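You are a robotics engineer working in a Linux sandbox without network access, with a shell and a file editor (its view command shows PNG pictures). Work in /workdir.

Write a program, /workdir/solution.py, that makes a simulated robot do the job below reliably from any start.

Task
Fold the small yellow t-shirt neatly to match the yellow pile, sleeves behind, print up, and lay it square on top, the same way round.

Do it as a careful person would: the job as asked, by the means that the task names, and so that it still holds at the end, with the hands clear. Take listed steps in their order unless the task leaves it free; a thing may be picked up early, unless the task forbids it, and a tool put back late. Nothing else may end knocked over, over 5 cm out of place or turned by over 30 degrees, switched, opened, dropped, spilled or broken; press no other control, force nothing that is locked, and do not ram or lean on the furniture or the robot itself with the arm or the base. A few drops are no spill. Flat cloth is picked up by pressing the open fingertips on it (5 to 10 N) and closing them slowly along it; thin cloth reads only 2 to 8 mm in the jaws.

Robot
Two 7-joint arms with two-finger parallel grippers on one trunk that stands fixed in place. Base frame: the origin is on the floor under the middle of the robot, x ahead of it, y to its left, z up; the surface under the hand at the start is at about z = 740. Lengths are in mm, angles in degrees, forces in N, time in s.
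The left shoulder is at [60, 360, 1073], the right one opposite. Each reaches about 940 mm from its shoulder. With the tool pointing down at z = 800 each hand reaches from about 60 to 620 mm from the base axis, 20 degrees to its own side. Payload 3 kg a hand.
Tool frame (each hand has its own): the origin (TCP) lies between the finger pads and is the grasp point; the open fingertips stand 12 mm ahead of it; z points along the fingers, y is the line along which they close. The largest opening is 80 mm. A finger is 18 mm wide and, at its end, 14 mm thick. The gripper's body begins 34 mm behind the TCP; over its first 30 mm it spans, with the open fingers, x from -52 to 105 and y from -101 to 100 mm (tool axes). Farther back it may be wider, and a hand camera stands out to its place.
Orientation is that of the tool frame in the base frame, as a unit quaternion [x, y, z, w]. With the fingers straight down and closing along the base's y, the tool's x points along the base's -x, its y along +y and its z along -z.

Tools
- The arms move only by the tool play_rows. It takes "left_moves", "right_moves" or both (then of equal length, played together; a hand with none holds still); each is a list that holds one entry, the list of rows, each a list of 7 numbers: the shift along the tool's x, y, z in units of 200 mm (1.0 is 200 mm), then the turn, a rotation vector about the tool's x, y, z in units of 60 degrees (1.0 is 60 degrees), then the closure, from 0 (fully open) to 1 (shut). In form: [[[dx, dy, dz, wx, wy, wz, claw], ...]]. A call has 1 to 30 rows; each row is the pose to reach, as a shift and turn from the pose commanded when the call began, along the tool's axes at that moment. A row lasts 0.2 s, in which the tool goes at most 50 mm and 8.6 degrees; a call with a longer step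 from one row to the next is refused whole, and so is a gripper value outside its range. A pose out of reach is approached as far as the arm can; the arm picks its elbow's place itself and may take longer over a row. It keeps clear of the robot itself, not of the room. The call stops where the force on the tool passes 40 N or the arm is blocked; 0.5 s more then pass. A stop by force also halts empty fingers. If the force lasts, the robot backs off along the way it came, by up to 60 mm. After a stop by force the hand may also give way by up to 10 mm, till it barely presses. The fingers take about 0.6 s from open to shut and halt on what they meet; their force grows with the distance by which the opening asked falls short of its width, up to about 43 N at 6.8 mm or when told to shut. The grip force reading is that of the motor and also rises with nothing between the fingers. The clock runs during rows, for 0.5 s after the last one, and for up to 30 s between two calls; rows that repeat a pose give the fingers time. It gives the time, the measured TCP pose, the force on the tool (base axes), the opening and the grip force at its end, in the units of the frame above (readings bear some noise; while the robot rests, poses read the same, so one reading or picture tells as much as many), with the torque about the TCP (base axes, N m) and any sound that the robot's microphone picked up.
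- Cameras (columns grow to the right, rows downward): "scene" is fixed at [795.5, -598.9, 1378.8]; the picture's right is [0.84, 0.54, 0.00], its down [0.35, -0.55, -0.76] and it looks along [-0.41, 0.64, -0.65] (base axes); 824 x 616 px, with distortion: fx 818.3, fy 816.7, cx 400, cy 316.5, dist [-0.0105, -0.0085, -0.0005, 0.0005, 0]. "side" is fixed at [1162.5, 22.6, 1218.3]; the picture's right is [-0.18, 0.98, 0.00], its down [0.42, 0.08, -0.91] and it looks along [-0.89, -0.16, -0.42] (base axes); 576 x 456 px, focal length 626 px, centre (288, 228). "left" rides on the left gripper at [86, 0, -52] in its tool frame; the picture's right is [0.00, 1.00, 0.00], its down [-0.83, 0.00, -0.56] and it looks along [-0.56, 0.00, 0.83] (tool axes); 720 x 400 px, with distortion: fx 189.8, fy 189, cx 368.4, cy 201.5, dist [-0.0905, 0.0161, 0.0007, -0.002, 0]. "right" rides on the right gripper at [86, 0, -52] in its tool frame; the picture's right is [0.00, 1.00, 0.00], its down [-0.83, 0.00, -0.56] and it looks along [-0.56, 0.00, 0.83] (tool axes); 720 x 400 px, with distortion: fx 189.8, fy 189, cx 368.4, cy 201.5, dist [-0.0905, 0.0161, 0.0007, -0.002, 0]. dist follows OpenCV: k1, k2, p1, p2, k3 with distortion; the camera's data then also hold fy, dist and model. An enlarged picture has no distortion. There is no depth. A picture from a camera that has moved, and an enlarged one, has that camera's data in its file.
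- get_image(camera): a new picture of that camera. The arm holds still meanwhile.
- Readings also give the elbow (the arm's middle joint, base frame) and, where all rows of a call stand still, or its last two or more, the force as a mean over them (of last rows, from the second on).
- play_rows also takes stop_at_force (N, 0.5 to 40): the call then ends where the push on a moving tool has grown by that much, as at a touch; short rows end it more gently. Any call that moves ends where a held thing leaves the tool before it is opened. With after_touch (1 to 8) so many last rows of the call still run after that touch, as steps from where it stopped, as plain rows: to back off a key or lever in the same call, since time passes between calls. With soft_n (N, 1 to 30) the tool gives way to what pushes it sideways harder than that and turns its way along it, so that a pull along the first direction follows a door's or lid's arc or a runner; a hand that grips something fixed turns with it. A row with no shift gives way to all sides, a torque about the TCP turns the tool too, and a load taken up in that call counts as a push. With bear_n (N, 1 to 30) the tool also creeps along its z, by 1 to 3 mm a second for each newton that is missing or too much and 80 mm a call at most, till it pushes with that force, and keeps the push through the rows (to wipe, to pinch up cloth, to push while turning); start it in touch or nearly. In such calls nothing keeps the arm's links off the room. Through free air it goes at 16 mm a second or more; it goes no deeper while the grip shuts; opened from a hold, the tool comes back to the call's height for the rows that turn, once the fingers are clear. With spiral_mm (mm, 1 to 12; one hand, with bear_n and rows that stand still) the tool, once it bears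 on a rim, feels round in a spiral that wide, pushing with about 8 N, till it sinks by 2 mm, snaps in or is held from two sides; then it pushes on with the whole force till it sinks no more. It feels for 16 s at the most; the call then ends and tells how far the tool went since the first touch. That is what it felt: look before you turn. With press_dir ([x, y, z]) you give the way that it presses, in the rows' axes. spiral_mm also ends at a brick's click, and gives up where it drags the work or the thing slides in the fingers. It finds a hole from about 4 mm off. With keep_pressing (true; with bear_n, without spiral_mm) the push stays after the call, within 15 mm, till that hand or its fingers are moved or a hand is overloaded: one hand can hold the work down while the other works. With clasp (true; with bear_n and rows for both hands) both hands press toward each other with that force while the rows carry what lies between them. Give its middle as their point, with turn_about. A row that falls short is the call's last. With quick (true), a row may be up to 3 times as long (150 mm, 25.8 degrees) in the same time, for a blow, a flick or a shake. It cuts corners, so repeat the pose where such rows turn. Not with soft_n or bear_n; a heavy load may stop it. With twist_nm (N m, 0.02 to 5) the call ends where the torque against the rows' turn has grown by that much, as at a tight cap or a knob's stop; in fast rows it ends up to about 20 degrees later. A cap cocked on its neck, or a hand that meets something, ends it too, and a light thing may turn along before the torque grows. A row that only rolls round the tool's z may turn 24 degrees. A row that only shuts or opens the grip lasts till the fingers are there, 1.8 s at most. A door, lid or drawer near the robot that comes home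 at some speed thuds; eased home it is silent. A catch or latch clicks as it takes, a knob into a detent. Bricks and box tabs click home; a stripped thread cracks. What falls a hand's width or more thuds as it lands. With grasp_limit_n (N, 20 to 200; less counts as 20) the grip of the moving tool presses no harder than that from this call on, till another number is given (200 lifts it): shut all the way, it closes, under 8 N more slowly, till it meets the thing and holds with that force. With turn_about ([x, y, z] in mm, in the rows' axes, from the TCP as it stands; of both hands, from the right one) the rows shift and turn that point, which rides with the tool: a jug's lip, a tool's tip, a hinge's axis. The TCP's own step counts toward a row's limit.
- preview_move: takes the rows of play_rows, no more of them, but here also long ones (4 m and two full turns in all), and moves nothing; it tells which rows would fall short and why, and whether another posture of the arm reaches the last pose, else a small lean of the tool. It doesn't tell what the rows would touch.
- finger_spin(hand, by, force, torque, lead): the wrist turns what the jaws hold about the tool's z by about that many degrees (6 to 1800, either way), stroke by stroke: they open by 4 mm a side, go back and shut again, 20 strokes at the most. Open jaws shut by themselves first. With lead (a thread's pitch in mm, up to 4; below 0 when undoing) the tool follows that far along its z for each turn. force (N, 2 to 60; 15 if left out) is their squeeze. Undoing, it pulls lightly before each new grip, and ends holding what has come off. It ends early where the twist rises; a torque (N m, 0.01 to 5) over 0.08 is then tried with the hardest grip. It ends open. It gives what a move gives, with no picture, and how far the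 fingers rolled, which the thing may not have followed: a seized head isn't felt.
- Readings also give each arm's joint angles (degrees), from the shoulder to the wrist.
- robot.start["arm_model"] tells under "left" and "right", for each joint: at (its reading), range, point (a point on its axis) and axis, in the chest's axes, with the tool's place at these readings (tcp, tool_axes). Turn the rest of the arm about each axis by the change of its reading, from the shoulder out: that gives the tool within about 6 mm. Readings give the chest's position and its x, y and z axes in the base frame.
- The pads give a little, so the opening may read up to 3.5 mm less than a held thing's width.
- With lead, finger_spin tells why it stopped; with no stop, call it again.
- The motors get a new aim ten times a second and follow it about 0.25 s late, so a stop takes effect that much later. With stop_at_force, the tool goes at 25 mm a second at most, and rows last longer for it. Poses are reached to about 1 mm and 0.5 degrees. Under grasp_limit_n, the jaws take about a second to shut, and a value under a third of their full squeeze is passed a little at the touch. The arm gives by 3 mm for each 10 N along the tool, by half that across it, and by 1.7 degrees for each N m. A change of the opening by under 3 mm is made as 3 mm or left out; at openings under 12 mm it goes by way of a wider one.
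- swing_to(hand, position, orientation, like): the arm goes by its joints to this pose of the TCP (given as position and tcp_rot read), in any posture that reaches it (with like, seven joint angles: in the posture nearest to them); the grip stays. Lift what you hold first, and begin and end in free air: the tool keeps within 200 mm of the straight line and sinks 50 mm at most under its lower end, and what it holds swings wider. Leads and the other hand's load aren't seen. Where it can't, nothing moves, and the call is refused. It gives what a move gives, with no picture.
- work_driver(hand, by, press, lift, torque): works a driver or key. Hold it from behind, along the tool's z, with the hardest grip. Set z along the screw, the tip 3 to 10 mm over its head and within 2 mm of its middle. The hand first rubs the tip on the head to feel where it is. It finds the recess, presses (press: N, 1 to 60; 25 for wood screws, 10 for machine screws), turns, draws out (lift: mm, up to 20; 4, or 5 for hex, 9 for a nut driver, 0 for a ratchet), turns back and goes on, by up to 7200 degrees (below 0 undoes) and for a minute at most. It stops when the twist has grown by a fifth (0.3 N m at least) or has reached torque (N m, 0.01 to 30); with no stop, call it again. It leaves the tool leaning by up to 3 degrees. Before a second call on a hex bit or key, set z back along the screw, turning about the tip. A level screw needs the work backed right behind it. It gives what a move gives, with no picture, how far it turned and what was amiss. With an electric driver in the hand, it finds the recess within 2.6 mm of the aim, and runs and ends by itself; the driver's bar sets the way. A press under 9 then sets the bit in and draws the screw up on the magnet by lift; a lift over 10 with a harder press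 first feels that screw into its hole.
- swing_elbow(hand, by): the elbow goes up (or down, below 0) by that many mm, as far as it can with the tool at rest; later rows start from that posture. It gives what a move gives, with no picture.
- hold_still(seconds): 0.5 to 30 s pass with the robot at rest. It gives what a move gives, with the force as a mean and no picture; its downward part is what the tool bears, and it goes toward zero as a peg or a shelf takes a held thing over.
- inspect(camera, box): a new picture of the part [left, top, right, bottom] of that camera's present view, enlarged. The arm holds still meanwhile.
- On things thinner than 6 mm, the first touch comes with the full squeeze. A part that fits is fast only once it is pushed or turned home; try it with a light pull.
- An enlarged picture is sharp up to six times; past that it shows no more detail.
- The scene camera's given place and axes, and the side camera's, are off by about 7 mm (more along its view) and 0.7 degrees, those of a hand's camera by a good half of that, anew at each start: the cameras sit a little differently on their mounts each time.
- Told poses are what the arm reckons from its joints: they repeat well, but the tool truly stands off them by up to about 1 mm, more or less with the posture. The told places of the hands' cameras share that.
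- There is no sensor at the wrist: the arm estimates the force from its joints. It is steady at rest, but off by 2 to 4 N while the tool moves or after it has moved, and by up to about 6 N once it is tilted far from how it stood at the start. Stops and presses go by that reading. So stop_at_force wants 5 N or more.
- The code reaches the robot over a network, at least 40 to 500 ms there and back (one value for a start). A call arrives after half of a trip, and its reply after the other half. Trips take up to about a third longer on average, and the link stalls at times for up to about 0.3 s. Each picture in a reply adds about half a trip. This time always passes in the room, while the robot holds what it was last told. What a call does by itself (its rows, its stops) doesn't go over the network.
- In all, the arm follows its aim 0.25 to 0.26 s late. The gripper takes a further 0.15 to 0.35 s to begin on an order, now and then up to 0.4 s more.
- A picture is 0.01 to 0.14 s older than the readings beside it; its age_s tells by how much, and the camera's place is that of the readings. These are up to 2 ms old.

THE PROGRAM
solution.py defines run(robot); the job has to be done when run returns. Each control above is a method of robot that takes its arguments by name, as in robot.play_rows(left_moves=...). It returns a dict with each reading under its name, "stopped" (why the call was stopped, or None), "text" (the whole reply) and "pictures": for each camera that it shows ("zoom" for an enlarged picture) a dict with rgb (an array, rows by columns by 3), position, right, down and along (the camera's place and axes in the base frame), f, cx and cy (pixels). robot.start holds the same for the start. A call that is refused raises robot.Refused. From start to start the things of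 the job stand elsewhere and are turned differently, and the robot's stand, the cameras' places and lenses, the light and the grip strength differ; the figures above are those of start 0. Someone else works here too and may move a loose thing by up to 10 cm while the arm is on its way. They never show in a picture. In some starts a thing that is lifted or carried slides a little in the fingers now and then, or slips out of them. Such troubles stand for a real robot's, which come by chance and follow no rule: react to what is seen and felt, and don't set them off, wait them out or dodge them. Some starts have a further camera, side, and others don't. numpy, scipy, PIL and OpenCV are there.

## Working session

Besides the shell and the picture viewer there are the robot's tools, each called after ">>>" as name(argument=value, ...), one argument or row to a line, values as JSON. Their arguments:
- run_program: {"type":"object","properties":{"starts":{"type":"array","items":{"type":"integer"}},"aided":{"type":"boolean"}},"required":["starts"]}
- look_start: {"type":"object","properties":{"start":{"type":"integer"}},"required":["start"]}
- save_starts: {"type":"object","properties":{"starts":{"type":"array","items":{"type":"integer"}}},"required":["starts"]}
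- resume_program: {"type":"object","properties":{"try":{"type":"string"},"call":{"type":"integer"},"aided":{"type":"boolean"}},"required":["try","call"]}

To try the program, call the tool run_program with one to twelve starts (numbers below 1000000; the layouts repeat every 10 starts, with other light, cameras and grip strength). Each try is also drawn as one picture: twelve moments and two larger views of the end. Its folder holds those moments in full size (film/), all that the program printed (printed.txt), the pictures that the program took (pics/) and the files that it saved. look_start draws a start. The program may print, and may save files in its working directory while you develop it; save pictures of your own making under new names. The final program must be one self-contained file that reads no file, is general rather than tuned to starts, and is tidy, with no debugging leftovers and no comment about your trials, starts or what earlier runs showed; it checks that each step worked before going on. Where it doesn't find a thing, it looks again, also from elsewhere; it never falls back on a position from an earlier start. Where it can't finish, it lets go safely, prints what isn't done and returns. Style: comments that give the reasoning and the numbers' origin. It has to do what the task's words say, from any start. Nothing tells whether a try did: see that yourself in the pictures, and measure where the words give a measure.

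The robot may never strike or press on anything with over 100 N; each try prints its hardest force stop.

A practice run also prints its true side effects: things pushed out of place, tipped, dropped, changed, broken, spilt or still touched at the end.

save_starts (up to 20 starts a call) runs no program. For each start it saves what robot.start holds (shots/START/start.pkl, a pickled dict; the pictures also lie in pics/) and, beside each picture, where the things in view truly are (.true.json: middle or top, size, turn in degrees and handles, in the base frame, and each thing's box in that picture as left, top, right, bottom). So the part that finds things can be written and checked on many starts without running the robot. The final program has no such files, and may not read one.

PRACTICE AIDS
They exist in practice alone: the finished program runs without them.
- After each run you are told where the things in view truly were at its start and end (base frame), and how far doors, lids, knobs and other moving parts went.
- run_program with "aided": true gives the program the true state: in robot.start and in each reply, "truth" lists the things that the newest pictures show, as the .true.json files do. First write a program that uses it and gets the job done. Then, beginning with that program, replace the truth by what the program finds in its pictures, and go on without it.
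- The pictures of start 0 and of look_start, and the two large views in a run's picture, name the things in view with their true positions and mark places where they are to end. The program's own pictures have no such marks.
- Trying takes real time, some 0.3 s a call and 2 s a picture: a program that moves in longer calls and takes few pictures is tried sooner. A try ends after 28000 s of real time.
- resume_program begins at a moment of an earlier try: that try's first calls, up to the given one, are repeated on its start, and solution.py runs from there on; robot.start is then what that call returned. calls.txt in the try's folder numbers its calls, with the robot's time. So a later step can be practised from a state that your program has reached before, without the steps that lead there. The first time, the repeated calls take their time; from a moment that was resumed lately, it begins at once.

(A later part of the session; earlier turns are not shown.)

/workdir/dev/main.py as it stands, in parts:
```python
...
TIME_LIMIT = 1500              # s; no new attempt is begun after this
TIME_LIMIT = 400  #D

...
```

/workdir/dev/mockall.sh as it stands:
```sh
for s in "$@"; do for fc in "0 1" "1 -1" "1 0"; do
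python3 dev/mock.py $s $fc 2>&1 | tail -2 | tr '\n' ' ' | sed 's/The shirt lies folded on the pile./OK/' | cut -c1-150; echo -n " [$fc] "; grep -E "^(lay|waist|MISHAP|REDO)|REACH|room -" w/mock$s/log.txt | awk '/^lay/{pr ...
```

```bash
cd /workdir; sed -n 1200,1500p dev/main.py
```

```text
    def take_corner(self, top, cloth):
        """Take a corner that sticks out and can be pinched; not one that was just held to no avail."""
        spots = top.places[cloth][::5]
        merit = np.abs(spots - spots.mean()) / 25 - sum(6 / (1 + wall(np.abs(spots - z) - 110, 20)) for z in self.let_go_at)
        hand, cost = min(((hand, self.room.pinch_cost(hand, spots) - merit) for hand in HANDS), key=lambda o: o[1].min())
        end, inward = tip(spots, -cost)
        log('corner', hand, end); top.mark(end, (0, 255, 255), 5); save('corner', top.draw)  #D
        self.take_tip(hand, end, inward)

    def take_tip(self, hand, end, inward):
        place = complex(self.room.off_pile(end + 18 * inward))
        if self.room.pinch_cost(hand, place) > 3 * FEASIBLE:
            raise Mishap('no hand can pinch the shirt where it lies')
        self.arms.pinch({hand: self.stance(hand, place, inward, 60)}, 52)

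    def trail(self, hand):
        """Let the shirt hang from one hand, trail it onto the table and give a view of its tail."""
        arms, other = self.arms, OTHER[hand]
        end, way = self.room.plan_trail(hand, self.shirt)
        # The hand travels 100 farther than it sinks, which draws out a tail that has landed in a bunch.
        start, target = end - 535 * way, end - 335 * way
        # Jaws that close along the way leave the cloth free to lie down on either face.
        yaw = min(deg(way) + np.arange(-270, 271, 180), key=lambda y: abs(y - deg(end - SHOULDER[hand])))
        over = within_reach(hand, arms.place(hand) + 0.6 * (self.shirt - arms.place(hand)))
        if other in arms.holding:
            arms.release(other)
        arms.move(**arms.approach({other: parked(other)}), **{
            hand: [to(), to(arms.place(hand) + 0.3 * (over - arms.place(hand)), max(arms.height(hand), 200)),
                   to(over, 560, (yaw + arms.yaw(hand)) / 2, 0)]})
        arms.move((48, 48, 44), **{hand: [to(start, 525, yaw), to(end - 70 * way, 90), to(end)],
                                   other: [to(), viewing(other, target - 100 * way, 480), viewing(other, target - 50 * way, 480)]})
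        return self.snap(other, target, 260)

    def take_ends(self):
        """Hand the shirt on from tail to tail, until the hands hold its longest stretch."""
        arms, room = self.arms, self.room
        for turn in range(5):
            hand = min(arms.holding, key=lambda h: abs(arms.place(h) - SHOULDER[h]))
            top = self.trail(hand)
            spots, held = top.places[self.shirt_in(top)], arms.place(hand)
            hindrance = np.minimum(*[room.pinch_cost(h, spots) for h in HANDS])
            end, inward = tip(spots, np.abs(spots - held) - 8 * np.maximum(hindrance - 2 * FEASIBLE, 0))
            length, self.shirt = abs(end - held), (end + held) / 2
            log('TAIL', turn, length); top.mark(end); top.text('%.0f' % length); save('tail', top.draw)  #D
            costs = {h: room.pinch_cost(h, end + 22 * inward) + (h == hand) for h in HANDS}
            # From a sleeve to the far hem corner is 500; the grip and the rise to the hand use up
            # about 50 of that.  Less is put up with in the end, as collar and hem can take turns for ever.
            if (length > (400 if turn < 2 else 330) and costs[OTHER[hand]] < 2 * FEASIBLE
                    and clash_cost((held, end)[::SIDE[hand]], (90, 15)[::SIDE[hand]]) < FEASIBLE):
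                self.take_tip(OTHER[hand], end, inward)
                return length
            arms.release(hand)
            self.take_tip(min(HANDS, key=costs.get), end, inward)
        raise Mishap("the shirt doesn't hang free")

    def lay_by_ends(self, length):
        plan = self.room.plan_ends(length)
        self.follow(plan, plan.stops)
        self.shirt, self.laid_by, self.hemward, self.setbacks = plan.frame(200 - 135j), 'ends', plan.frame.way(-1j), 0
        self.unseen_print = [True, False]

    def ends_shown(self, top, cloth):
        """The neck and the hem, where they show.

        A true neck's flaw is under 3.5, or up to 5 if the print is under it.  Many an edge looks
        like a hem, so that must lie where the neck or the last lay says it does.
        """
        bands, spots = top.bands(cloth), top.places[cloth]
        necks = [neck._replace(flaw=neck.flaw - 1.5 * any(abs(band.origin - neck.frame(BAND)) < 22 for band in bands))
                 for neck in top.necks(cloth)]
        necks = sorted((neck for neck in necks if neck.flaw < 3.5), key=lambda neck: neck.flaw)[:1]
        hems = [hem for hem in top.hems(cloth) if hem.flaw < 8.5 and (
            dot(hem.frame.axis, self.hemward) > 0.4 or any(abs(hem.frame.origin - neck.frame.origin) < 50 for neck in necks))]
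        if self.laid_by == 'neck':
            # Here the far end is the hem, even where a corner is tucked under.
            ends = np.array([spots[dot(spots, self.hemward * cis(turn)).argmax()] for turn in (42, -42)])
            axis = -1j * unit(ends[0] - ends[1])
            if 200 < abs(ends[0] - ends[1]) < 350 and dot(axis, self.hemward) > 0.85:
                hems = [Edge(ends, Frame(ends.mean() - HEM_CORNER.real * axis, axis), 5)]
        return [('neck', neck) for neck in necks] + [('hem', hem) for hem in hems]

    def flatten(self, top, cloth):
        """Hang the shirt by its shoulders or its hem and lay it down; False if neither can be taken.

        The far end comes to lie flat.  The held end does too, unless the shirt is turned over.
        """
        options = []
        for end, edge in self.ends_shown(top, cloth):
            places = self.grips_at(top, cloth, edge.places)
            faces = [True] if top.print_up(edge.frame, cloth) else self.unseen_print if end == 'hem' else [False]
            for hand, print_up in product(HANDS, faces):
                cost = self.pair_cost(hand, places)
                log('  end', end, np.round(places), 'flaw', edge.flaw, 'cost', cost, hand, 'print up', print_up)  #D
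                for turn_over in (False, True) if end == 'neck' else (not print_up,):
                    if cost < 3 * FEASIBLE:
                        plan = self.room.plan_flat(end, hand, turn_over, print_up != turn_over)
                        merit = cost + plan.cost + turn_over / 2 + edge.flaw / 10 + (end == self.laid_by) + 2 * (end == 'neck')
                        options += [(merit, end, hand, places, edge, plan, print_up != turn_over)] * (plan.cost < 4 * FEASIBLE)
        if not options:
            return False
        _, end, hand, places, edge, plan, print_up = min(options, key=lambda option: option[0])
        [top.mark(z, (255, 255, 255), 5) for z in places]; top.text('%.1f %s%s' % (edge.flaw, 'UP' if top.print_up(edge.frame, cloth) else 'DOWN', ' turn' * (plan.frame.sign < 0)), 2); save(end, top.draw)  #D
        self.pinch_pair(hand, places, edge.frame.axis, 30)
        self.follow(plan, plan.stops, abs(places[0] - places[1]))
        self.shirt, self.laid_by, self.hemward = plan.frame(200 - 170j), end, plan.frame.way(1j if end == 'hem' else -1j)
        self.unseen_print = [print_up and end == 'neck']
        return True

    # -- folding

    def drape(self, creases, errors=0):
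        """Take the shirt by the best of these creases and drape it; gives the strip's frame, with v
        toward that crease, or None if none is within reach.  `errors` tell how far out the crease lies.
        """
        options = []
        for crease, hand in ((crease, hand) for crease in creases for hand in HANDS):
            cost = self.pair_cost(hand, crease.places, crease.frame.way(1j))
            if cost < 2 * FEASIBLE:
                plan = self.room.plan_drape(hand, -crease.frame.sign)
                log('  page', hand, crease.frame.sign, crease.flaw, cost, plan.cost)  #D
                options += [(cost + plan.cost + 8 * crease.flaw, crease, plan)] * (plan.cost < 3 * FEASIBLE)
        if not options:
            return None
        _, crease, plan = min(options, key=lambda option: option[0])
        self.pinch_pair(plan.hand, crease.places, crease.frame.way(1j))
        # Most of this crease's error is made up for by the next, so that the width comes out right.
        self.follow(plan, draping(2 * CREASES.imag + 0.3 * errors), abs(crease.places[0] - crease.places[1]))
        strip = Frame(plan.frame(-2j * crease_at(WAIST)), plan.frame.axis, crease.frame.sign)
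        self.shirt = strip(200)
        return strip

    def measure_strip(self, planned):
        """The strip's frame (by its print), its two edges at some u, its print's slant and its flaw."""
        top = self.look(planned(200), 250, 430, 10)
        cloth = self.shirt_in(top)
        spots, bands = top.places[cloth], top.bands(cloth)
        if not bands:
            save('strip', top.draw)  #D
            raise Mishap('the print is not up')
        local, us = planned.local(spots), np.arange(60, 340, 20)
        axis = unit(planned.way(1 + 1j * np.polyfit(us, [edges(local, u).mean() for u in us], 1)[0]))
        frame = Frame(bands[0].origin - BAND * axis, axis, planned.sign)
        local, us = frame.local(spots), np.array([35, 80, 130, WAIST, 290, 365])
        sides = us[:, None] + 1j * np.array([edges(local, u) for u in us])
        slant = planned.sign * deg((bands[0].axis / axis) ** 2) / 2
        excess, ends = np.diff(sides.imag)[:, 0] - 2 * crease_at(us), np.percentile(local.real, [0.1, 99.9])
        flaws = excess.max() / 24, -excess[:4].min() / 18, abs(sides.imag[:3].mean()) / 16, abs(slant) / 9, (ends[1] - 402) / 40
        log('STRIP', planned.local(frame.origin), deg(axis / planned.axis), 'slant', slant, 'ends', ends, 'sides', sides.imag.T.round().tolist(), 'excess', excess.round(), 'flaws', np.array(flaws)); top.poly(frame(mirrored([-13 + 79j, 402 + 73j]))); top.text(str(excess.round())); save('strip', top.draw)  #D
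        return frame, sides, slant, max(flaws)

    def perfect_strip(self, planned):
        """While the strip is faulty, keep its better crease and make the other anew."""
        frame, sides, slant, flaw = self.measure_strip(planned)
        for lenience in (1, 1.2):
            if flaw < lenience:
                break
            distances = np.abs(sides.imag)
            better = np.abs(distances - crease_at(sides.real)).mean(0).argmin()
            turned = Frame(frame.origin, frame.axis, frame.sign * (1 if better else -1))
            errors = np.interp(CREASES.real, sides.real[:, 0], distances[:, better]) - CREASES.imag
            log('REDO', better, errors)  #D
            planned = self.drape([Edge(turned(CREASES + 1j * (errors - 6)), turned, 0)], errors)
            if not planned:
                break
            frame, sides, slant, flaw = self.measure_strip(planned)
        if flaw > 1.5:
            raise Mishap("the sides don't fold evenly")
        return frame, sides, slant

    def stack(self, frame, sides, slant):
        """Take the strip across its middle and trail it onto the pile, hem half under."""
        arms, pile, floor = self.arms, self.room.pile, self.room.pile_height
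        # Along the lettering, so that a sheared strip hangs square; 18 in from its edges.
        across = sides[3].imag + [18, -18]
        held = frame(WAIST + 1j * across.mean() + 1j * (across - across.mean()) * cis(slant))[::int(frame.sign)]
        leftward, middle = unit(held[0] - held[1]), held.mean()
        apart = np.array([1, -1]) * abs(held[0] - middle)
        log('waist cost', float(self.room.waist_cost(held)))  #D
        if self.room.waist_cost(held) > 4 * FEASIBLE:
            raise Mishap("the hands can't take the strip")
        arms.pinch({hand: (place, deg(leftward / 1j) - 90 * SIDE[hand], lean)
                    for hand, place, lean in zip(HANDS, held, self.room.waist_leans(held))}, 50, 2, fresh=True)
        final = -1j * pile.axis

        def stop(u, height, gap=0, speed=22):
            return Stop(pile(u) + apart * final, floor + height, 0, gap, speed)

        turned = middle + apart * leftward * (final / leftward) ** 0.25
        self.pile_covered = True
        arms.carry([Stop(held, 110, speed=35), Stop(turned, floor + 255, speed=35), stop(-125, 262, speed=35)], APART + 6, loose=2)
        self.film()  #D
        arms.carry([stop(-132, 241), stop(-112, 209), stop(0, 103), stop(86, 38), stop(86, 32), stop(86, 32, 45),
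                    stop(106, 32, 45), stop(106, 150, 45, 40)], APART + 6)
        self.shirt = pile.origin

    def film(self):  #D
        for cam in ('scene', 'side'):  #D
            if cam in self.robot.start.get('pictures', {}): save(cam, self.robot.get_image(camera=cam)['pictures'][cam]['rgb'])  #D

    def check_stack(self):
        """How far the shirt on the pile is from neat; 1 is as much as may pass."""
        pile = self.room.pile
        top = self.look(pile.origin, 190, 420, self.room.pile_height + 15)
        cloth = top.cloth()
        if cloth is None or not top.bands(cloth):
            return np.inf
        local, band = pile.local(top.places[cloth]), top.bands(cloth)[0]
        ends, sides = np.percentile(local.real, [0.1, 99.9]), np.percentile(local.imag, [0.1, 99.9])
        rims = np.array([edges(local, u) for u in np.arange(-70, 71, 20)])
        flaws = (np.abs(ends - np.array([-1, 1]) * PILE_LENGTH / 2).max() / 20, np.abs(np.abs(sides) - PILE_WIDTH / 2).max() / 20,
                 abs(np.ptp(ends) - PILE_LENGTH) / 18, abs(np.ptp(sides) - PILE_WIDTH) / 20,
                 np.abs(sides - np.median(rims, axis=0)).max() / 14, abs(pile.local(band.origin).imag - sides.mean()) / 18,
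                 abs(deg((band.axis / pile.axis) ** 2)) / 2 / 9)
        log('END', ends, sides, 'size', np.ptp(ends).round(), np.ptp(sides).round(), 'band', np.round(pile.local(band.origin)), 'flaws', np.array(flaws), 'top', self.arms.truth and self.arms.truth['top_z']); top.poly(pile(FOLDED)); top.text('%.0fx%.0f %.1f' % (np.ptp(ends), np.ptp(sides), max(flaws))); save('end', top.draw); self.film()  #D
        return max(flaws)

    # -- the whole

    def attempt(self, number):
        arms = self.arms
        if not arms.holding:
            self.survey((0, 120j, -120j, -100)[number % 4])
            if number == 0:
                self.take_heap()
        while arms.reading['t'] < TIME_LIMIT:
            if arms.holding:
                self.lay_by_ends(self.take_ends())
            top = self.look(self.shirt, 320, 520)
            try:
                cloth = self.shirt_in(top)
            except Lost:
                if not self.pile_covered or abs(self.shirt - self.room.pile.origin) > 250:
                    raise
                self.take_from_pile()
                continue
            # The longer it takes, the less exacting is the choice.
            lenience = 1 + arms.reading['t'] / 2000
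            creases = [crease for crease in top.creases(cloth, self.to_pile(top)) if crease.flaw < lenience]
            if creases: save('crease', top.draw)  #D
            planned = self.setbacks < 7 and self.drape(creases)
            if planned:
                strip = self.perfect_strip(planned)
                self.room.put_pile(self.find_pile(self.room.pile.origin, self.room.pile_height))
                self.stack(*strip)
                if self.check_stack() < 1:
                    return True
                self.take_from_pile()
                continue
            self.setbacks += 1
            if self.setbacks > 5 or not self.flatten(top, cloth):
                self.take_corner(top, cloth)
        return False

    def let_go(self):
        """Put the shirt back where it last lay, and take the hands away."""
        arms = self.arms
        for hand in sorted(arms.holding, key=lambda h: -abs(self.shirt - SHOULDER[h])):
            with suppress(Mishap):
                if len(arms.holding) == 1 and arms.height(hand) > 120:
                    arms.move(**arms.approach({OTHER[hand]: parked(OTHER[hand])}))
                    arms.move(**{hand: [to(within_reach(hand, self.shirt)), to(height=110)]})
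            with suppress(Mishap):
                arms.release(hand)
        # One arm may be in the other's way, so each has two turns, the higher one first.
        for hand in 2 * sorted(HANDS, key=arms.height, reverse=True):
            with suppress(Mishap):
                arms.move(**arms.approach({hand: parked(hand)}))

    def recover(self, again):
        """After a mishap a hand that still holds the shirt goes on with it, unless that has just failed."""
        self.arms.take_stock()
        self.setbacks += 1
        if self.room:
            self.room.avoid_last_plan()
        if again:
            self.let_go()
            self.arms.take_stock()


def run(robot):
    job, done, failed_at = Job(robot), False, -np.inf
    for number in range(30):
        try:
            done = job.attempt(number)
        except SystemExit: return  #D
        except Mishap as mishap:
            print('Starting over:', mishap)
            log('MISHAP', mishap)  #D
            job.recover(job.arms.reading['t'] < failed_at + 20)
            failed_at = job.arms.reading['t']
        if done or job.arms.reading['t'] > TIME_LIMIT:
            break
    job.recover(True)
    print('The shirt lies folded on the pile.' if done else 'Not done: the shirt is not folded and on the pile.')
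```

```bash
cd /workdir; time (bash dev/mockall.sh 40 41 42 43 44 > /tmp/m1.txt 2>&1 & bash dev/mockall.sh 45 46 47 48 49 > /tmp/m2.txt 2>&1; wait); cat /tmp/m1.txt /tmp/m2.txt
```

```text
OK 40 cpu 12.7 robot 158 
 [0 1] ends 1.43 l -1 v-340.0 s0.0; neck 1.91 l -1 v-375.0 s0.0; hem 1.3 l 1 v-415.0 s0.0; drape 0.76 r 1 v-256.0 s-217.0; waist cost 0.4; 
OK 40 cpu 17.7 robot 157 
 [1 -1] ends 1.43 l -1 v-340.0 s0.0; neck 3.86 l 1 v-375.0 s0.0; hem 3.83 r 1 v-415.0 s0.0; drape 2.67 l -1 v-256.0 s-217.0; waist cost 1.42; 
OK 40 cpu 11.3 robot 138 
 [1 0] ends 1.43 l -1 v-340.0 s0.0; hem 1.3 l 1 v-415.0 s0.0; drape 0.76 r 1 v-256.0 s-217.0; waist cost 0.4; 
OK 41 cpu 12.0 robot 163 
 [0 1] ends 2.04 l -1 v-340.0 s0.0; neck 2.74 l -1 v-375.0 s0.0; hem 4.13 l 1 v-415.0 s0.0; drape 2.98 r -1 v-256.0 s-217.0; waist cost 1.88; 
OK 41 cpu 15.9 robot 167 
 [1 -1] ends 2.04 l -1 v-340.0 s0.0; neck 7.09 l 1 v-375.0 s0.0; hem 8.29 r 1 v-415.0 s0.0; drape 1.83 r 1 v-256.0 s-217.0; waist cost 1.16; 
OK 41 cpu 6.5 robot 140 
 [1 0] ends 2.04 l -1 v-340.0 s0.0; hem 4.13 l 1 v-415.0 s0.0; drape 2.98 r -1 v-256.0 s-217.0; waist cost 1.88; 
OK 42 cpu 16.3 robot 166 
 [0 1] ends 1.98 l -1 v-340.0 s0.0; neck 3.43 l -1 v-315.0 s-30.0; hem 4.3 l 1 v-415.0 s0.0; drape 2.59 r 1 v-256.0 s-217.0; waist cost 1.72; 
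OK 42 cpu 17.5 robot 172 
 [1 -1] ends 1.98 l -1 v-340.0 s0.0; neck 8.27 l 1 v-375.0 s0.0; hem 9.36 r 1 v-415.0 s0.0; drape 2.59 r 1 v-256.0 s-217.0; waist cost 1.72; 
OK 42 cpu 6.6 robot 143 
 [1 0] ends 1.98 l -1 v-340.0 s0.0; hem 4.3 l 1 v-415.0 s0.0; drape 2.59 r 1 v-256.0 s-217.0; waist cost 1.72; 
OK 43 cpu 11.1 robot 175 
 [0 1] ends 10.36 l 1 v-340.0 s0.0; neck 8.27 r -1 v-315.0 s-30.0; hem 18.65 r 1 v-390.0 s0.0; drape 10.62 r 1 v-256.0 s-217.0; waist cost 3.07; 
Not done: the shirt is not folded and on the pile. 43 cpu 48.4 robot 406 
 [1 -1] ends 10.36 l 1 v-340.0 s0.0; neck 15.76 r 1 v-315.0 s-90.0; hem 24.63 l 1 v-415.0 s0.0;    room -8.59 41 42; MISHAP the arms would meet; ends 10.37 l 1 v-340.0 s0.0; neck 16.15 r 1 v-375.0 s0.0; ends 10.36 l 1 v-340.0 s0.0; neck 16.15 r 1 v-375.0 s0.0; ends 10.36 l 1 v-340.0 s0.0; neck 16.15 r 1 v-375.0 s0.0; ends 10.36 l 1 v-34
OK 43 cpu 7.0 robot 149 
 [1 0] ends 10.36 l 1 v-340.0 s0.0; hem 18.65 r 1 v-390.0 s0.0; drape 10.62 r 1 v-256.0 s-217.0; waist cost 3.07; 
OK 44 cpu 18.4 robot 168 
 [0 1] ends 1.88 l -1 v-340.0 s0.0; neck 3.4 l -1 v-375.0 s0.0; hem 4.4 l 1 v-415.0 s0.0; drape 2.49 r 1 v-256.0 s-217.0; waist cost 1.82; 
Not done: the shirt is not folded and on the pile. 44 cpu 38.5 robot 429 
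 [1 -1] ends 1.88 l -1 v-340.0 s0.0; neck 7.57 l 1 v-375.0 s0.0; hem 8.87 r 1 v-415.0 s0.0; hem 4.46 r -1 v-415.0 s0.0; hem 9.05 l -1 v-415.0 s0.0; hem 4.46 r -1 v-415.0 s0.0; ends 1.89 l -1 v-340.0 s0.0; neck 7.57 l 1 v-375.0 s0.0; hem 8.87 r 1 v-415.0 s0.0; hem 4.46 r -1 v-415.0 s0.0; hem 9.05 l -1 v-415.0 s0.0; hem 4.46 r -1 v-415.0 
OK 44 cpu 9.8 robot 143 
 [1 0] ends 1.88 l -1 v-340.0 s0.0; hem 4.4 l 1 v-415.0 s0.0; drape 2.49 r 1 v-256.0 s-217.0; waist cost 1.82; 
OK 45 cpu 12.0 robot 163 
 [0 1] ends 1.51 l -1 v-340.0 s0.0; neck 2.19 l -1 v-375.0 s0.0; hem 4.59 l 1 v-415.0 s0.0; drape 3.59 r -1 v-256.0 s-217.0; waist cost 1.85; 
OK 45 cpu 17.4 robot 170 
 [1 -1] ends 1.51 l -1 v-340.0 s0.0; neck 4.55 l 1 v-375.0 s0.0; hem 7.16 r 1 v-390.0 s0.0; drape 1.68 r 1 v-256.0 s-217.0; waist cost 1.1; 
OK 45 cpu 9.3 robot 142 
 [1 0] ends 1.51 l -1 v-340.0 s0.0; hem 4.59 l 1 v-415.0 s0.0; drape 3.59 r -1 v-256.0 s-217.0; waist cost 1.85; 
OK 46 cpu 17.2 robot 164 
 [0 1] ends 8.02 l 1 v-340.0 s0.0; neck 8.85 r 1 v-315.0 s-90.0; hem 10.45 l -1 v-415.0 s0.0; drape 3.91 r 1 v-256.0 s-217.0; waist cost 2.31; 
Not done: the shirt is not folded and on the pile. 46 cpu 32.0 robot 425 
 [1 -1] ends 8.02 l 1 v-340.0 s0.0; neck 13.78 r 1 v-375.0 s0.0; ends 8.01 l 1 v-340.0 s0.0; neck 13.78 r 1 v-375.0 s0.0; ends 8.01 l 1 v-340.0 s0.0; neck 13.78 r 1 v-375.0 s0.0; ends 8.01 l 1 v-340.0 s0.0; neck 13.78 r 1 v-375.0 s0.0; ends 8.01 l 1 v-340.0 s0.0; neck 13.78 r 1 v-375.0 s0.0; ends 8.01 l 1 v-340.0 s0.0; neck 13.78 r 1 v-
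OK 46 cpu 8.4 robot 142 
 [1 0] ends 8.02 l 1 v-340.0 s0.0; hem 10.25 r 1 v-415.0 s0.0; drape 3.91 r 1 v-256.0 s-217.0; waist cost 2.31; 
OK 47 cpu 16.5 robot 174 
 [0 1] ends 1.28 l 1 v-340.0 s0.0; neck 4.03 r -1 v-375.0 s0.0; hem 3.02 r 1 v-415.0 s0.0; drape 1.9 l -1 v-256.0 s-217.0; waist cost 0.92; 
OK 47 cpu 15.5 robot 175 
 [1 -1] ends 1.28 l 1 v-340.0 s0.0; neck 3.53 l 1 v-375.0 s0.0; hem 3.02 r 1 v-415.0 s0.0; drape 1.9 l -1 v-256.0 s-217.0; waist cost 0.92; 
OK 47 cpu 22.3 robot 177 
 [1 0] ends 1.28 l 1 v-340.0 s0.0; hem 0.56 r -1 v-415.0 s0.0; hem 3.02 l -1 v-415.0 s0.0; drape 1.9 l -1 v-256.0 s-217.0; waist cost 0.92; 
OK 48 cpu 22.7 robot 168 
 [0 1] ends 1.52 l -1 v-340.0 s0.0; neck 3.4 l -1 v-315.0 s-30.0; hem 4.07 l 1 v-415.0 s0.0; drape 2.3 r 1 v-256.0 s-217.0; waist cost 1.55; 
OK 48 cpu 17.3 robot 167 
 [1 -1] ends 1.52 l -1 v-340.0 s0.0; neck 9.78 l 1 v-375.0 s0.0; hem 10.93 r 1 v-390.0 s0.0; drape 5.2 l -1 v-256.0 s-217.0; waist cost 2.99; 
OK 48 cpu 9.4 robot 144 
 [1 0] ends 1.52 l -1 v-340.0 s0.0; hem 4.07 l 1 v-415.0 s0.0; drape 2.3 r 1 v-256.0 s-217.0; waist cost 1.55; 
OK 49 cpu 17.1 robot 155 
 [0 1] ends 1.05 l -1 v-340.0 s0.0; neck 1.67 l -1 v-375.0 s0.0; hem 0.97 l 1 v-415.0 s0.0; drape 1.01 r -1 v-256.0 s-217.0; waist cost 0.48; 
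OK 49 cpu 18.5 robot 163 
 [1 -1] ends 1.05 l -1 v-340.0 s0.0; neck 3.04 l 1 v-375.0 s0.0; hem 2.89 r 1 v-415.0 s0.0; drape 2.22 l -1 v-256.0 s-217.0; waist cost 1.02; 
OK 49 cpu 9.5 robot 136 
 [1 0] ends 1.05 l -1 v-340.0 s0.0; hem 0.97 l 1 v-415.0 s0.0; drape 1.01 r -1 v-256.0 s-217.0; waist cost 0.48; 
real	4m25.263s
user	8m25.225s
sys	0m12.418s
```

```bash
cd /workdir; cat dev/mock.py | head -150; python3 dev/mock.py 44 1 -1 2>&1 | tail -2; grep -E "^(lay|CREASE|  end|  page|corner|MISHAP|  plans)" w/mock44/log.txt | head -40 | cut -c1-220
```

```text
"""Kinematic dry run: real survey pictures, drawn shirts."""
import sys, os, time; sys.path.insert(0,'/workdir/dev')
S=int(sys.argv[1]); FACE=int(sys.argv[2]); CASE=int(sys.argv[3])
os.makedirs(f'/workdir/w/mock{S}',exist_ok=True); os.chdir(f'/workdir/w/mock{S}'); os.system('rm -f *.jpg')
import numpy as np, cv2, pickle, vis
import main as M
from main import cis, deg, unit
from scipy.spatial.transform import Rotation as Rot
D=f'/workdir/runs/014_start{110+S%10}/pics/'; import glob; SV=sorted(f for f in glob.glob(D+'00[1-9]_*t.png'))[:4]; K=[0]
class Robot:
    class Refused(Exception): pass
    def __init__(s):
        s.start=pickle.load(open(f'/workdir/shots/{S%10}/start.pkl','rb')); s.r={k:v for k,v in s.start.items() if k!='pictures'}; s.start=dict(s.r)
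        s.polys=[]; s.real=True; s.tr=[]
    def play_rows(s,quick=False,**kw):
        r=dict(s.r); P={}
        for k,(rows,) in kw.items():
            h=k[:-6]; R=Rot.from_quat(r[h+'_tcp_rot']); p=np.array(r[h+'_position']); rows=np.array(rows); assert len(rows)<=30
            a=np.vstack([np.zeros(7),rows]); assert np.linalg.norm(np.diff(a[:,:3],axis=0),axis=1).max()*200<=50.01*(3 if quick else 1),(h,np.linalg.norm(np.diff(a[:,:3],axis=0),axis=1)*200)
            W=Rot.from_rotvec(a[:,3:6]*60,degrees=True); assert np.degrees((W[:-1].inv()*W[1:]).magnitude()).max()<8.6
            P[h]=(p+R.apply(rows[:,:3]*200),(R*W[1:]).as_matrix()[:,:,2])
            r[h+'_position']=list(P[h][0][-1]); r[h+'_tcp_rot']=list((R*W[-1]).as_quat()); r[h+'_width']=max(5,80*(1-rows[-1,6])); r[h+'_wrist_force']=[0,0,7]
        for h in M.HANDS:
            if h not in P: P[h]=(np.tile(r[h+'_position'],(len(rows),1)),np.tile(Rot.from_quat(r[h+'_tcp_rot']).as_matrix()[:,2],(len(rows),1)))
        Z={}
        for h,(p,z) in P.items():
            lean=unit(z[:,0]+1j*z[:,1])*np.degrees(np.arccos(np.clip(-z[:,2],-1,1))); o=M.overstretch(h,p[:,0]+1j*p[:,1],p[:,2]-740,lean)
            if o.max()>10: M.log('   !!REACH',h,o.max(),p[o.argmax()])
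            f=p-207*z; Z[h]=f[:,0]+1j*f[:,1]
        for h in M.HANDS: w=P[h][0][-1]-207*P[h][1][-1]; e=(complex(*w[:2])+M.SHOULDER[h])/2; r[h+'_elbow']=[e.real,e.imag,1380]
        r['t']+=.2*len(rows)+.7; s.r=r; return r
    def swing_elbow(s,hand,by): return s.r
    def swing_to(s,hand,position,orientation,like):
        r=dict(s.r); r[hand+'_position']=position; r[hand+'_tcp_rot']=orientation; r['t']+=3.5; s.r=r; return r
    def get_image(s,camera): K[0]+=1; return dict(pictures={camera:vis.load(SV[(K[0]-1)%4])})
    def inspect(s,camera,box):
        if s.real: return dict(pictures=dict(zoom=vis.load(D+s.real_name)))
        R=Rot.from_quat(s.r[camera+'_tcp_rot']).as_matrix(); A=R@M.CAMERA_AXES.T
        p=dict(position=np.array(s.r[camera+'_position'])+R@M.CAMERA_AT,right=A[:,0],down=A[:,1],along=A[:,2],f=300,cx=500,cy=400)
        im=np.full((800,1000,3),(125,138,142),np.uint8)
        for k_,(P,col) in enumerate(s.polys+PILE): cv2.fillPoly(im,[vis.project(p,np.column_stack([P.real,P.imag,np.full(len(P),744 if k_<len(s.polys) else 772)])).round().astype(np.int32)],col)
        p['rgb']=im; return dict(pictures=dict(zoom=p))
rb=Robot(); Y=(200,175,50); RED=(220,90,50); BANDP=M.mirrored([108+50j,136+50j]); DRAW=[]
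def wrap(cls,name,pre=None,post=None):
    f=getattr(cls,name)
    def g(self,*a,**k):
        if pre: pre(self,*a,**k)
        t=time.time(); r=f(self,*a,**k)
        if post: post(self,r,*a,**k)
        if time.time()-t>.4 and cls is M.Room: M.log('   cpu',name,time.time()-t)
        return r
    setattr(cls,name,g)
def real(name):
    def f(self,*a,**k): rb.real=True; rb.real_name=name
    return f
PILE=[]
def fake(self,*a,**k):
    rb.real=False
    if self.room: PILE[:]=[(self.room.pile(M.FOLDED),Y)]
import glob; ZN,ZH=[os.path.basename(f) for f in sorted(glob.glob(D+'*zoom.png'))[:2]]; wrap(M.Job,'find_pile',real(ZN),fake); wrap(M.Job,'take_heap',real(ZH),fake)
n=[0]
def trail(self,r,hand,start):
    end,way=r; n[0]+=1; L=240 if n[0]<2 else 435; rb.polys=[(end-way*np.array([0,L/2+70j,L,L/2-70j]),Y)]; DRAW.append((rb.polys[0][0],(255,255,255)))
wrap(M.Room,'plan_trail',None,trail)
st={}
def follow(self,plan,*more): st['plan']=plan
wrap(M.Job,'follow',follow)
def diag(self,r,length):
    st.pop('face',0); F=st['plan'].frame; a,b=M.SLEEVE_TIP,np.conj(M.HEM_CORNER); z=(M.along_outline(M.FLAT,5)-(a+b)/2)/unit(b-a)*.95
    # the collar half is at negative imag; CASE mirrors along the line
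    case=CASE*(-1)**st.setdefault('k',0); st['k']+=1
    f=lambda q:F(200+case*q.real+1j*q.imag)
    if CASE==0:
        z=(M.along_outline(M.FLAT,5)-90)*-1j; rb.polys=[(F(200+z[z.imag<0]),Y)]; DRAW.append((rb.polys[0][0],(0,0,255))); return
    rb.polys=[(f(z[z.imag<0]),Y),(f(np.conj(z[z.imag>0])),Y)]+[(f((BANDP-(a+b)/2)/unit(b-a)*.95),RED)]*FACE; DRAW.append((rb.polys[0][0],(0,0,255)))
wrap(M.Job,'lay_by_ends',None,diag)
def flat(self,r,*a):
    if not r: return
    P=st['plan']; end=self.laid_by; g=M.GRIPS[end].real; h=lambda z:P.frame(200+1j*(z-g if end=='hem' else g-z))
    st["face"]=st.get("face",FACE)!=(P.frame.sign<0); S=M.FLAT if end=='hem' else np.maximum(M.FLAT.real,45)+1j*M.FLAT.imag
    rb.polys=[(h(S),Y)]+[(h(BANDP),RED)]*st['face']; DRAW.append((rb.polys[0][0],(0,255,0) if end=='hem' else (255,0,0)))
wrap(M.Job,'flatten',None,flat)
def page(self,F,*a):
    if not F: return
    rb.polys=[(F(M.mirrored([-10+86j,402+78j])),Y),(F(BANDP),RED)]; DRAW.append((rb.polys[0][0],(0,255,255)))
wrap(M.Job,'drape',None,page); wrap(M.Room,'plan_lay')
M.Job.check_stack=lambda self:0
if __name__!='__main__': raise SystemExit
J=[]; wrap(M.Job,'let_go',lambda self: J.append(self))
t=time.time(); M.run(rb); print(S,'cpu %.1f robot %.0f'%(time.time()-t,rb.r['t']))
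m=J[0].room.map
for P,c in DRAW: m.poly(P,c)
cv2.imwrite('/workdir/w/plan_%d_%d_%d.png'%(S,FACE,CASE),cv2.resize(m.draw[100:275,60:260,::-1],None,fx=2,fy=2)); cv2.imwrite('plan.png',cv2.resize(m.draw[80:290,30:300,::-1],None,fx=2,fy=2))
Not done: the shirt is not folded and on the pile.
44 cpu 35.4 robot 429
  plans ends left [1, -1] [5.1, 1.9]
lay ends 1.88 left (732+232j) 78.0 -1 start v -340.0 end 0.0 span inf
CREASE 1 shift (24.79+38.43j) flaws [3.3 0.6 2.1 0.7 1.2 1.9 4.7 0.9] band 95.0 level True
CREASE -1 shift (5.37+53.32j) flaws [0.6 1.9 2.2 0.4 0.3 2.7 2.2 1.1] band 95.0 level True
  end neck [661.+424.j 488.+278.j] flaw 0.05 cost 1.26 left print up True
  plans hem right [1] [8.9, 9.7]
  plans hem left [1] [4.4, 5.2]
  plans neck left [1] [7.6, 8.0, 9.4]
  plans hem right [-1] [4.5, 5.2]
  plans hem left [-1] [9.0, 10.0]
  plans neck left [-1] [9.7, 9.5, 11.0]
  end neck [661.+424.j 488.+278.j] flaw 0.05 cost 1714020.78 right print up True
lay neck 7.57 left (402+352j) 72.0 1 start v -375.0 end 0.0 span 226.22
CREASE 1 shift (-36.07+35.06j) flaws [1.2 0.9 0.6 0.6 1.8 1.8 1.2 1. ] band 100.0 level True
CREASE -1 shift (-30.17+44.09j) flaws [1.5 1.  0.7 0.4 1.5 2.2 1.5 1.1] band 100.0 level True
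  end hem [759.+380.j 674.+121.j] flaw 5 cost 0.25 left print up True
  plans hem right [1] [8.9, 9.7]
  end hem [759.+380.j 674.+121.j] flaw 5 cost 21229417.53 right print up True
lay hem 8.87 right (600+142j) -44.0 1 start v -415.0 end 0.0 span 272.08
  end hem [515.+248.j 710. +58.j] flaw 0.83341736 cost 0.16 left print up False
  plans hem right [-1] [4.5, 5.2]
  end hem [515.+248.j 710. +58.j] flaw 0.83341736 cost 22265.91 right print up False
lay hem 4.46 right (468+238j) -148.0 -1 start v -415.0 end 0.0 span 271.67
  end neck [549.-102.j 741. +18.j] flaw 1.02 cost 254.04 left print up False
  end neck [549.-102.j 741. +18.j] flaw 1.02 cost 1.18 right print up False
  plans neck right [1] [9.7, 9.5, 11.0]
  plans neck right [-1] [7.6, 8.0, 9.4]
  end hem [347.+179.j 576.+322.j] flaw 0.7062792 cost 52.6 left print up False
  end hem [347.+179.j 576.+322.j] flaw 0.7062792 cost 0.67 right print up False
  plans hem left [-1] [9.0, 10.0]
lay hem 9.05 left (606+148j) 140.0 -1 start v -415.0 end 0.0 span 269.61
  end hem [514.+247.j 720. +71.j] flaw 0.66667783 cost 0.26 left print up False
  end hem [514.+247.j 720. +71.j] flaw 0.66667783 cost 10353.13 right print up False
lay hem 4.46 right (468+238j) -148.0 -1 start v -415.0 end 0.0 span 271.2
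corner right (624.59-114.17j)
  plans ends left [1, -1] [5.1, 1.9]
lay ends 1.89 left (732+232j) 78.0 -1 start v -340.0 end 0.0 span inf
CREASE 1 shift (5.17+53.76j) flaws [0.6 1.8 2.3 0.4 0.3 2.7 2.3 1.1] band 95.0 level True
CREASE -1 shift (26.71+38.13j) flaws [3.1 0.5 2.1 0.7 1.3 1.9 4.7 0.9] band 95.0 level True
  end neck [491.+289.j 592. +86.j] flaw -0.1 cost 0.5 left print up True
```

```bash
cd /workdir; python3 dev/mock.py 46 1 -1 2>&1 | tail -2; grep -E "^(lay|CREASE|  end|  page|corner|MISHAP|  plans)" w/mock46/log.txt | head -24 | cut -c1-220;  python3 dev/mock.py 43 1 -1 2>&1 | tail -2; grep -E "^(lay|CREASE|  end|  page|corner|MISHAP|  plans)" w/mock43/log.txt | head -34 | cut -c1-220
```

```text
Not done: the shirt is not folded and on the pile.
46 cpu 39.0 robot 425
  plans ends left [1, -1] [8.0, 14.7, 10.7, 14.1]
lay ends 8.02 left (534-62j) 96.0 1 start v -340.0 end 0.0 span inf
CREASE 1 shift (5.86+52.41j) flaws [0.6 1.8 2.3 0.4 0.3 2.6 2.2 1.1] band 96.0 level True
CREASE -1 shift (20.84+12.92j) flaws [2.3 2.7 1.3 0.3 1.  0.6 4.2 0.5] band 96.0 level True
  end neck [782. -39.j 623.+123.j] flaw -0.03 cost 4137.13 left print up True
  end neck [782. -39.j 623.+123.j] flaw -0.03 cost 0.56 right print up True
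  plans hem right [1] [10.2, 10.5]
  plans hem left [1] [35.7, 28.2]
  plans neck right [1] [13.8, 32.4, 25.3]
  plans hem right [-1] [35.6, 28.6]
  plans hem left [-1] [10.4, 10.8]
  plans neck right [-1] [47.7, 36.4, 28.9]
lay neck 13.78 right (684-134j) -138.0 1 start v -375.0 end 0.0 span 226.22
CREASE 1 shift (13.18+142.39j) flaws [0.8 0.  1.1 0.  0.7 7.1 3.  2.9] band 101.0 level True
CREASE -1 shift (-32.19+39.82j) flaws [1.4 1.  0.7 0.5 1.6 2.  1.3 1. ] band 101.0 level True
  end hem [379. +77.j 564.+204.j] flaw 5 cost 177.8 left print up True
  end hem [379. +77.j 564.+204.j] flaw 5 cost 68.47 right print up True
corner left (578.25+208.83j)
  plans ends left [1, -1] [8.0, 14.8, 10.7, 14.1]
lay ends 8.01 left (534-62j) 96.0 1 start v -340.0 end 0.0 span inf
CREASE -1 shift (-3.08+12.99j) flaws [0.8 0.5 1.8 1.3 0.2 0.6 0.4 0.3] band 94.0 level True
  end neck [660.-221.j 781. -30.j] flaw -0.13 cost 8944.85 left print up True
  end neck [660.-221.j 781. -30.j] flaw -0.13 cost 1.62 right print up True
lay neck 13.78 right (684-134j) -138.0 1 start v -375.0 end 0.0 span 225.87
Not done: the shirt is not folded and on the pile.
43 cpu 46.4 robot 406
  plans ends left [1, -1] [10.4, 21.0, 13.6, 19.7]
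lay ends 10.36 left (432+232j) 76.0 1 start v -340.0 end 0.0 span inf
CREASE 1 shift (5.43+52.16j) flaws [0.6 1.8 2.3 0.4 0.3 2.6 2.2 1. ] band 96.0 level True
CREASE -1 shift (20.22+28.26j) flaws [2.7 1.7 2.2 0.3 1.  1.4 4.4 0.7] band 96.0 level True
  end neck [674.+167.j 581.+372.j] flaw -0.22 cost 5568.53 left print up True
  end neck [674.+167.j 581.+372.j] flaw -0.22 cost 1.27 right print up True
  plans hem right [1] [21.4, 18.6]
  plans hem left [1] [24.6, 25.5]
  plans neck right [1] [16.2, 26.9, 15.8]
  plans hem right [-1] [24.7, 25.5]
  plans hem left [-1] [21.4, 18.6]
  plans neck right [-1] [16.8, 15.8, 17.6]
lay neck 15.76 right (888+160j) -98.0 1 start v -315.0 end -90.0 span 224.93
CREASE 1 shift (-38.75+33.75j) flaws [0.9 0.8 0.4 0.6 1.9 1.7 1.  1. ] band 101.0 level True
CREASE -1 shift (-43.41+20.4j) flaws [0.7 0.5 0.2 0.8 2.2 1.  0.7 1. ] band 101.0 level True
  end hem [543. +74.j 582.+340.j] flaw 5 cost 154781.77 left print up True
  end hem [543. +74.j 582.+340.j] flaw 5 cost 1.62 right print up True
  plans hem left [1] [24.6, 25.5]
lay hem 24.63 left (498+412j) 20.0 1 start v -415.0 end 0.0 span 269.16
MISHAP the arms would meet
  plans ends left [1, -1] [10.4, 25.0, 13.6, 19.7]
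lay ends 10.37 left (432+232j) 76.0 1 start v -340.0 end 0.0 span inf
CREASE 1 shift (4.08+60.8j) flaws [3.3 2.5 1.5 0.4 0.2 3.  3.2 1.2] band 95.0 level True
CREASE -1 shift (5.93+56.55j) flaws [0.6 1.8 2.2 0.4 0.3 2.8 2.5 1.1] band 95.0 level True
  end neck [496. +39.j 675.+176.j] flaw -0.09 cost 146.88 left print up True
  end neck [496. +39.j 675.+176.j] flaw -0.09 cost 1.05 right print up True
  plans hem right [1] [21.4, 18.6]
  plans hem left [1] [26.1, 27.0]
  plans neck right [1] [16.2, 28.4, 17.3]
  plans hem right [-1] [24.7, 25.5]
  plans hem left [-1] [21.4, 18.6]
  plans neck right [-1] [16.8, 15.8, 17.6]
lay neck 16.15 right (672+184j) -56.0 1 start v -375.0 end 0.0 span 224.47
CREASE 1 shift (-38.07+30.4j) flaws [1.1 0.8 0.5 0.7 1.9 1.5 0.9 1. ] band 99.0 level True
```

```bash
cd /workdir; sed -i 's/^TIME_LIMIT = 400  #D/TIME_LIMIT = 420  #D/' dev/main.py; cp dev/main.py dev/main_v7.py; cp dev/main.py solution.py
```

```text
(no output)
```

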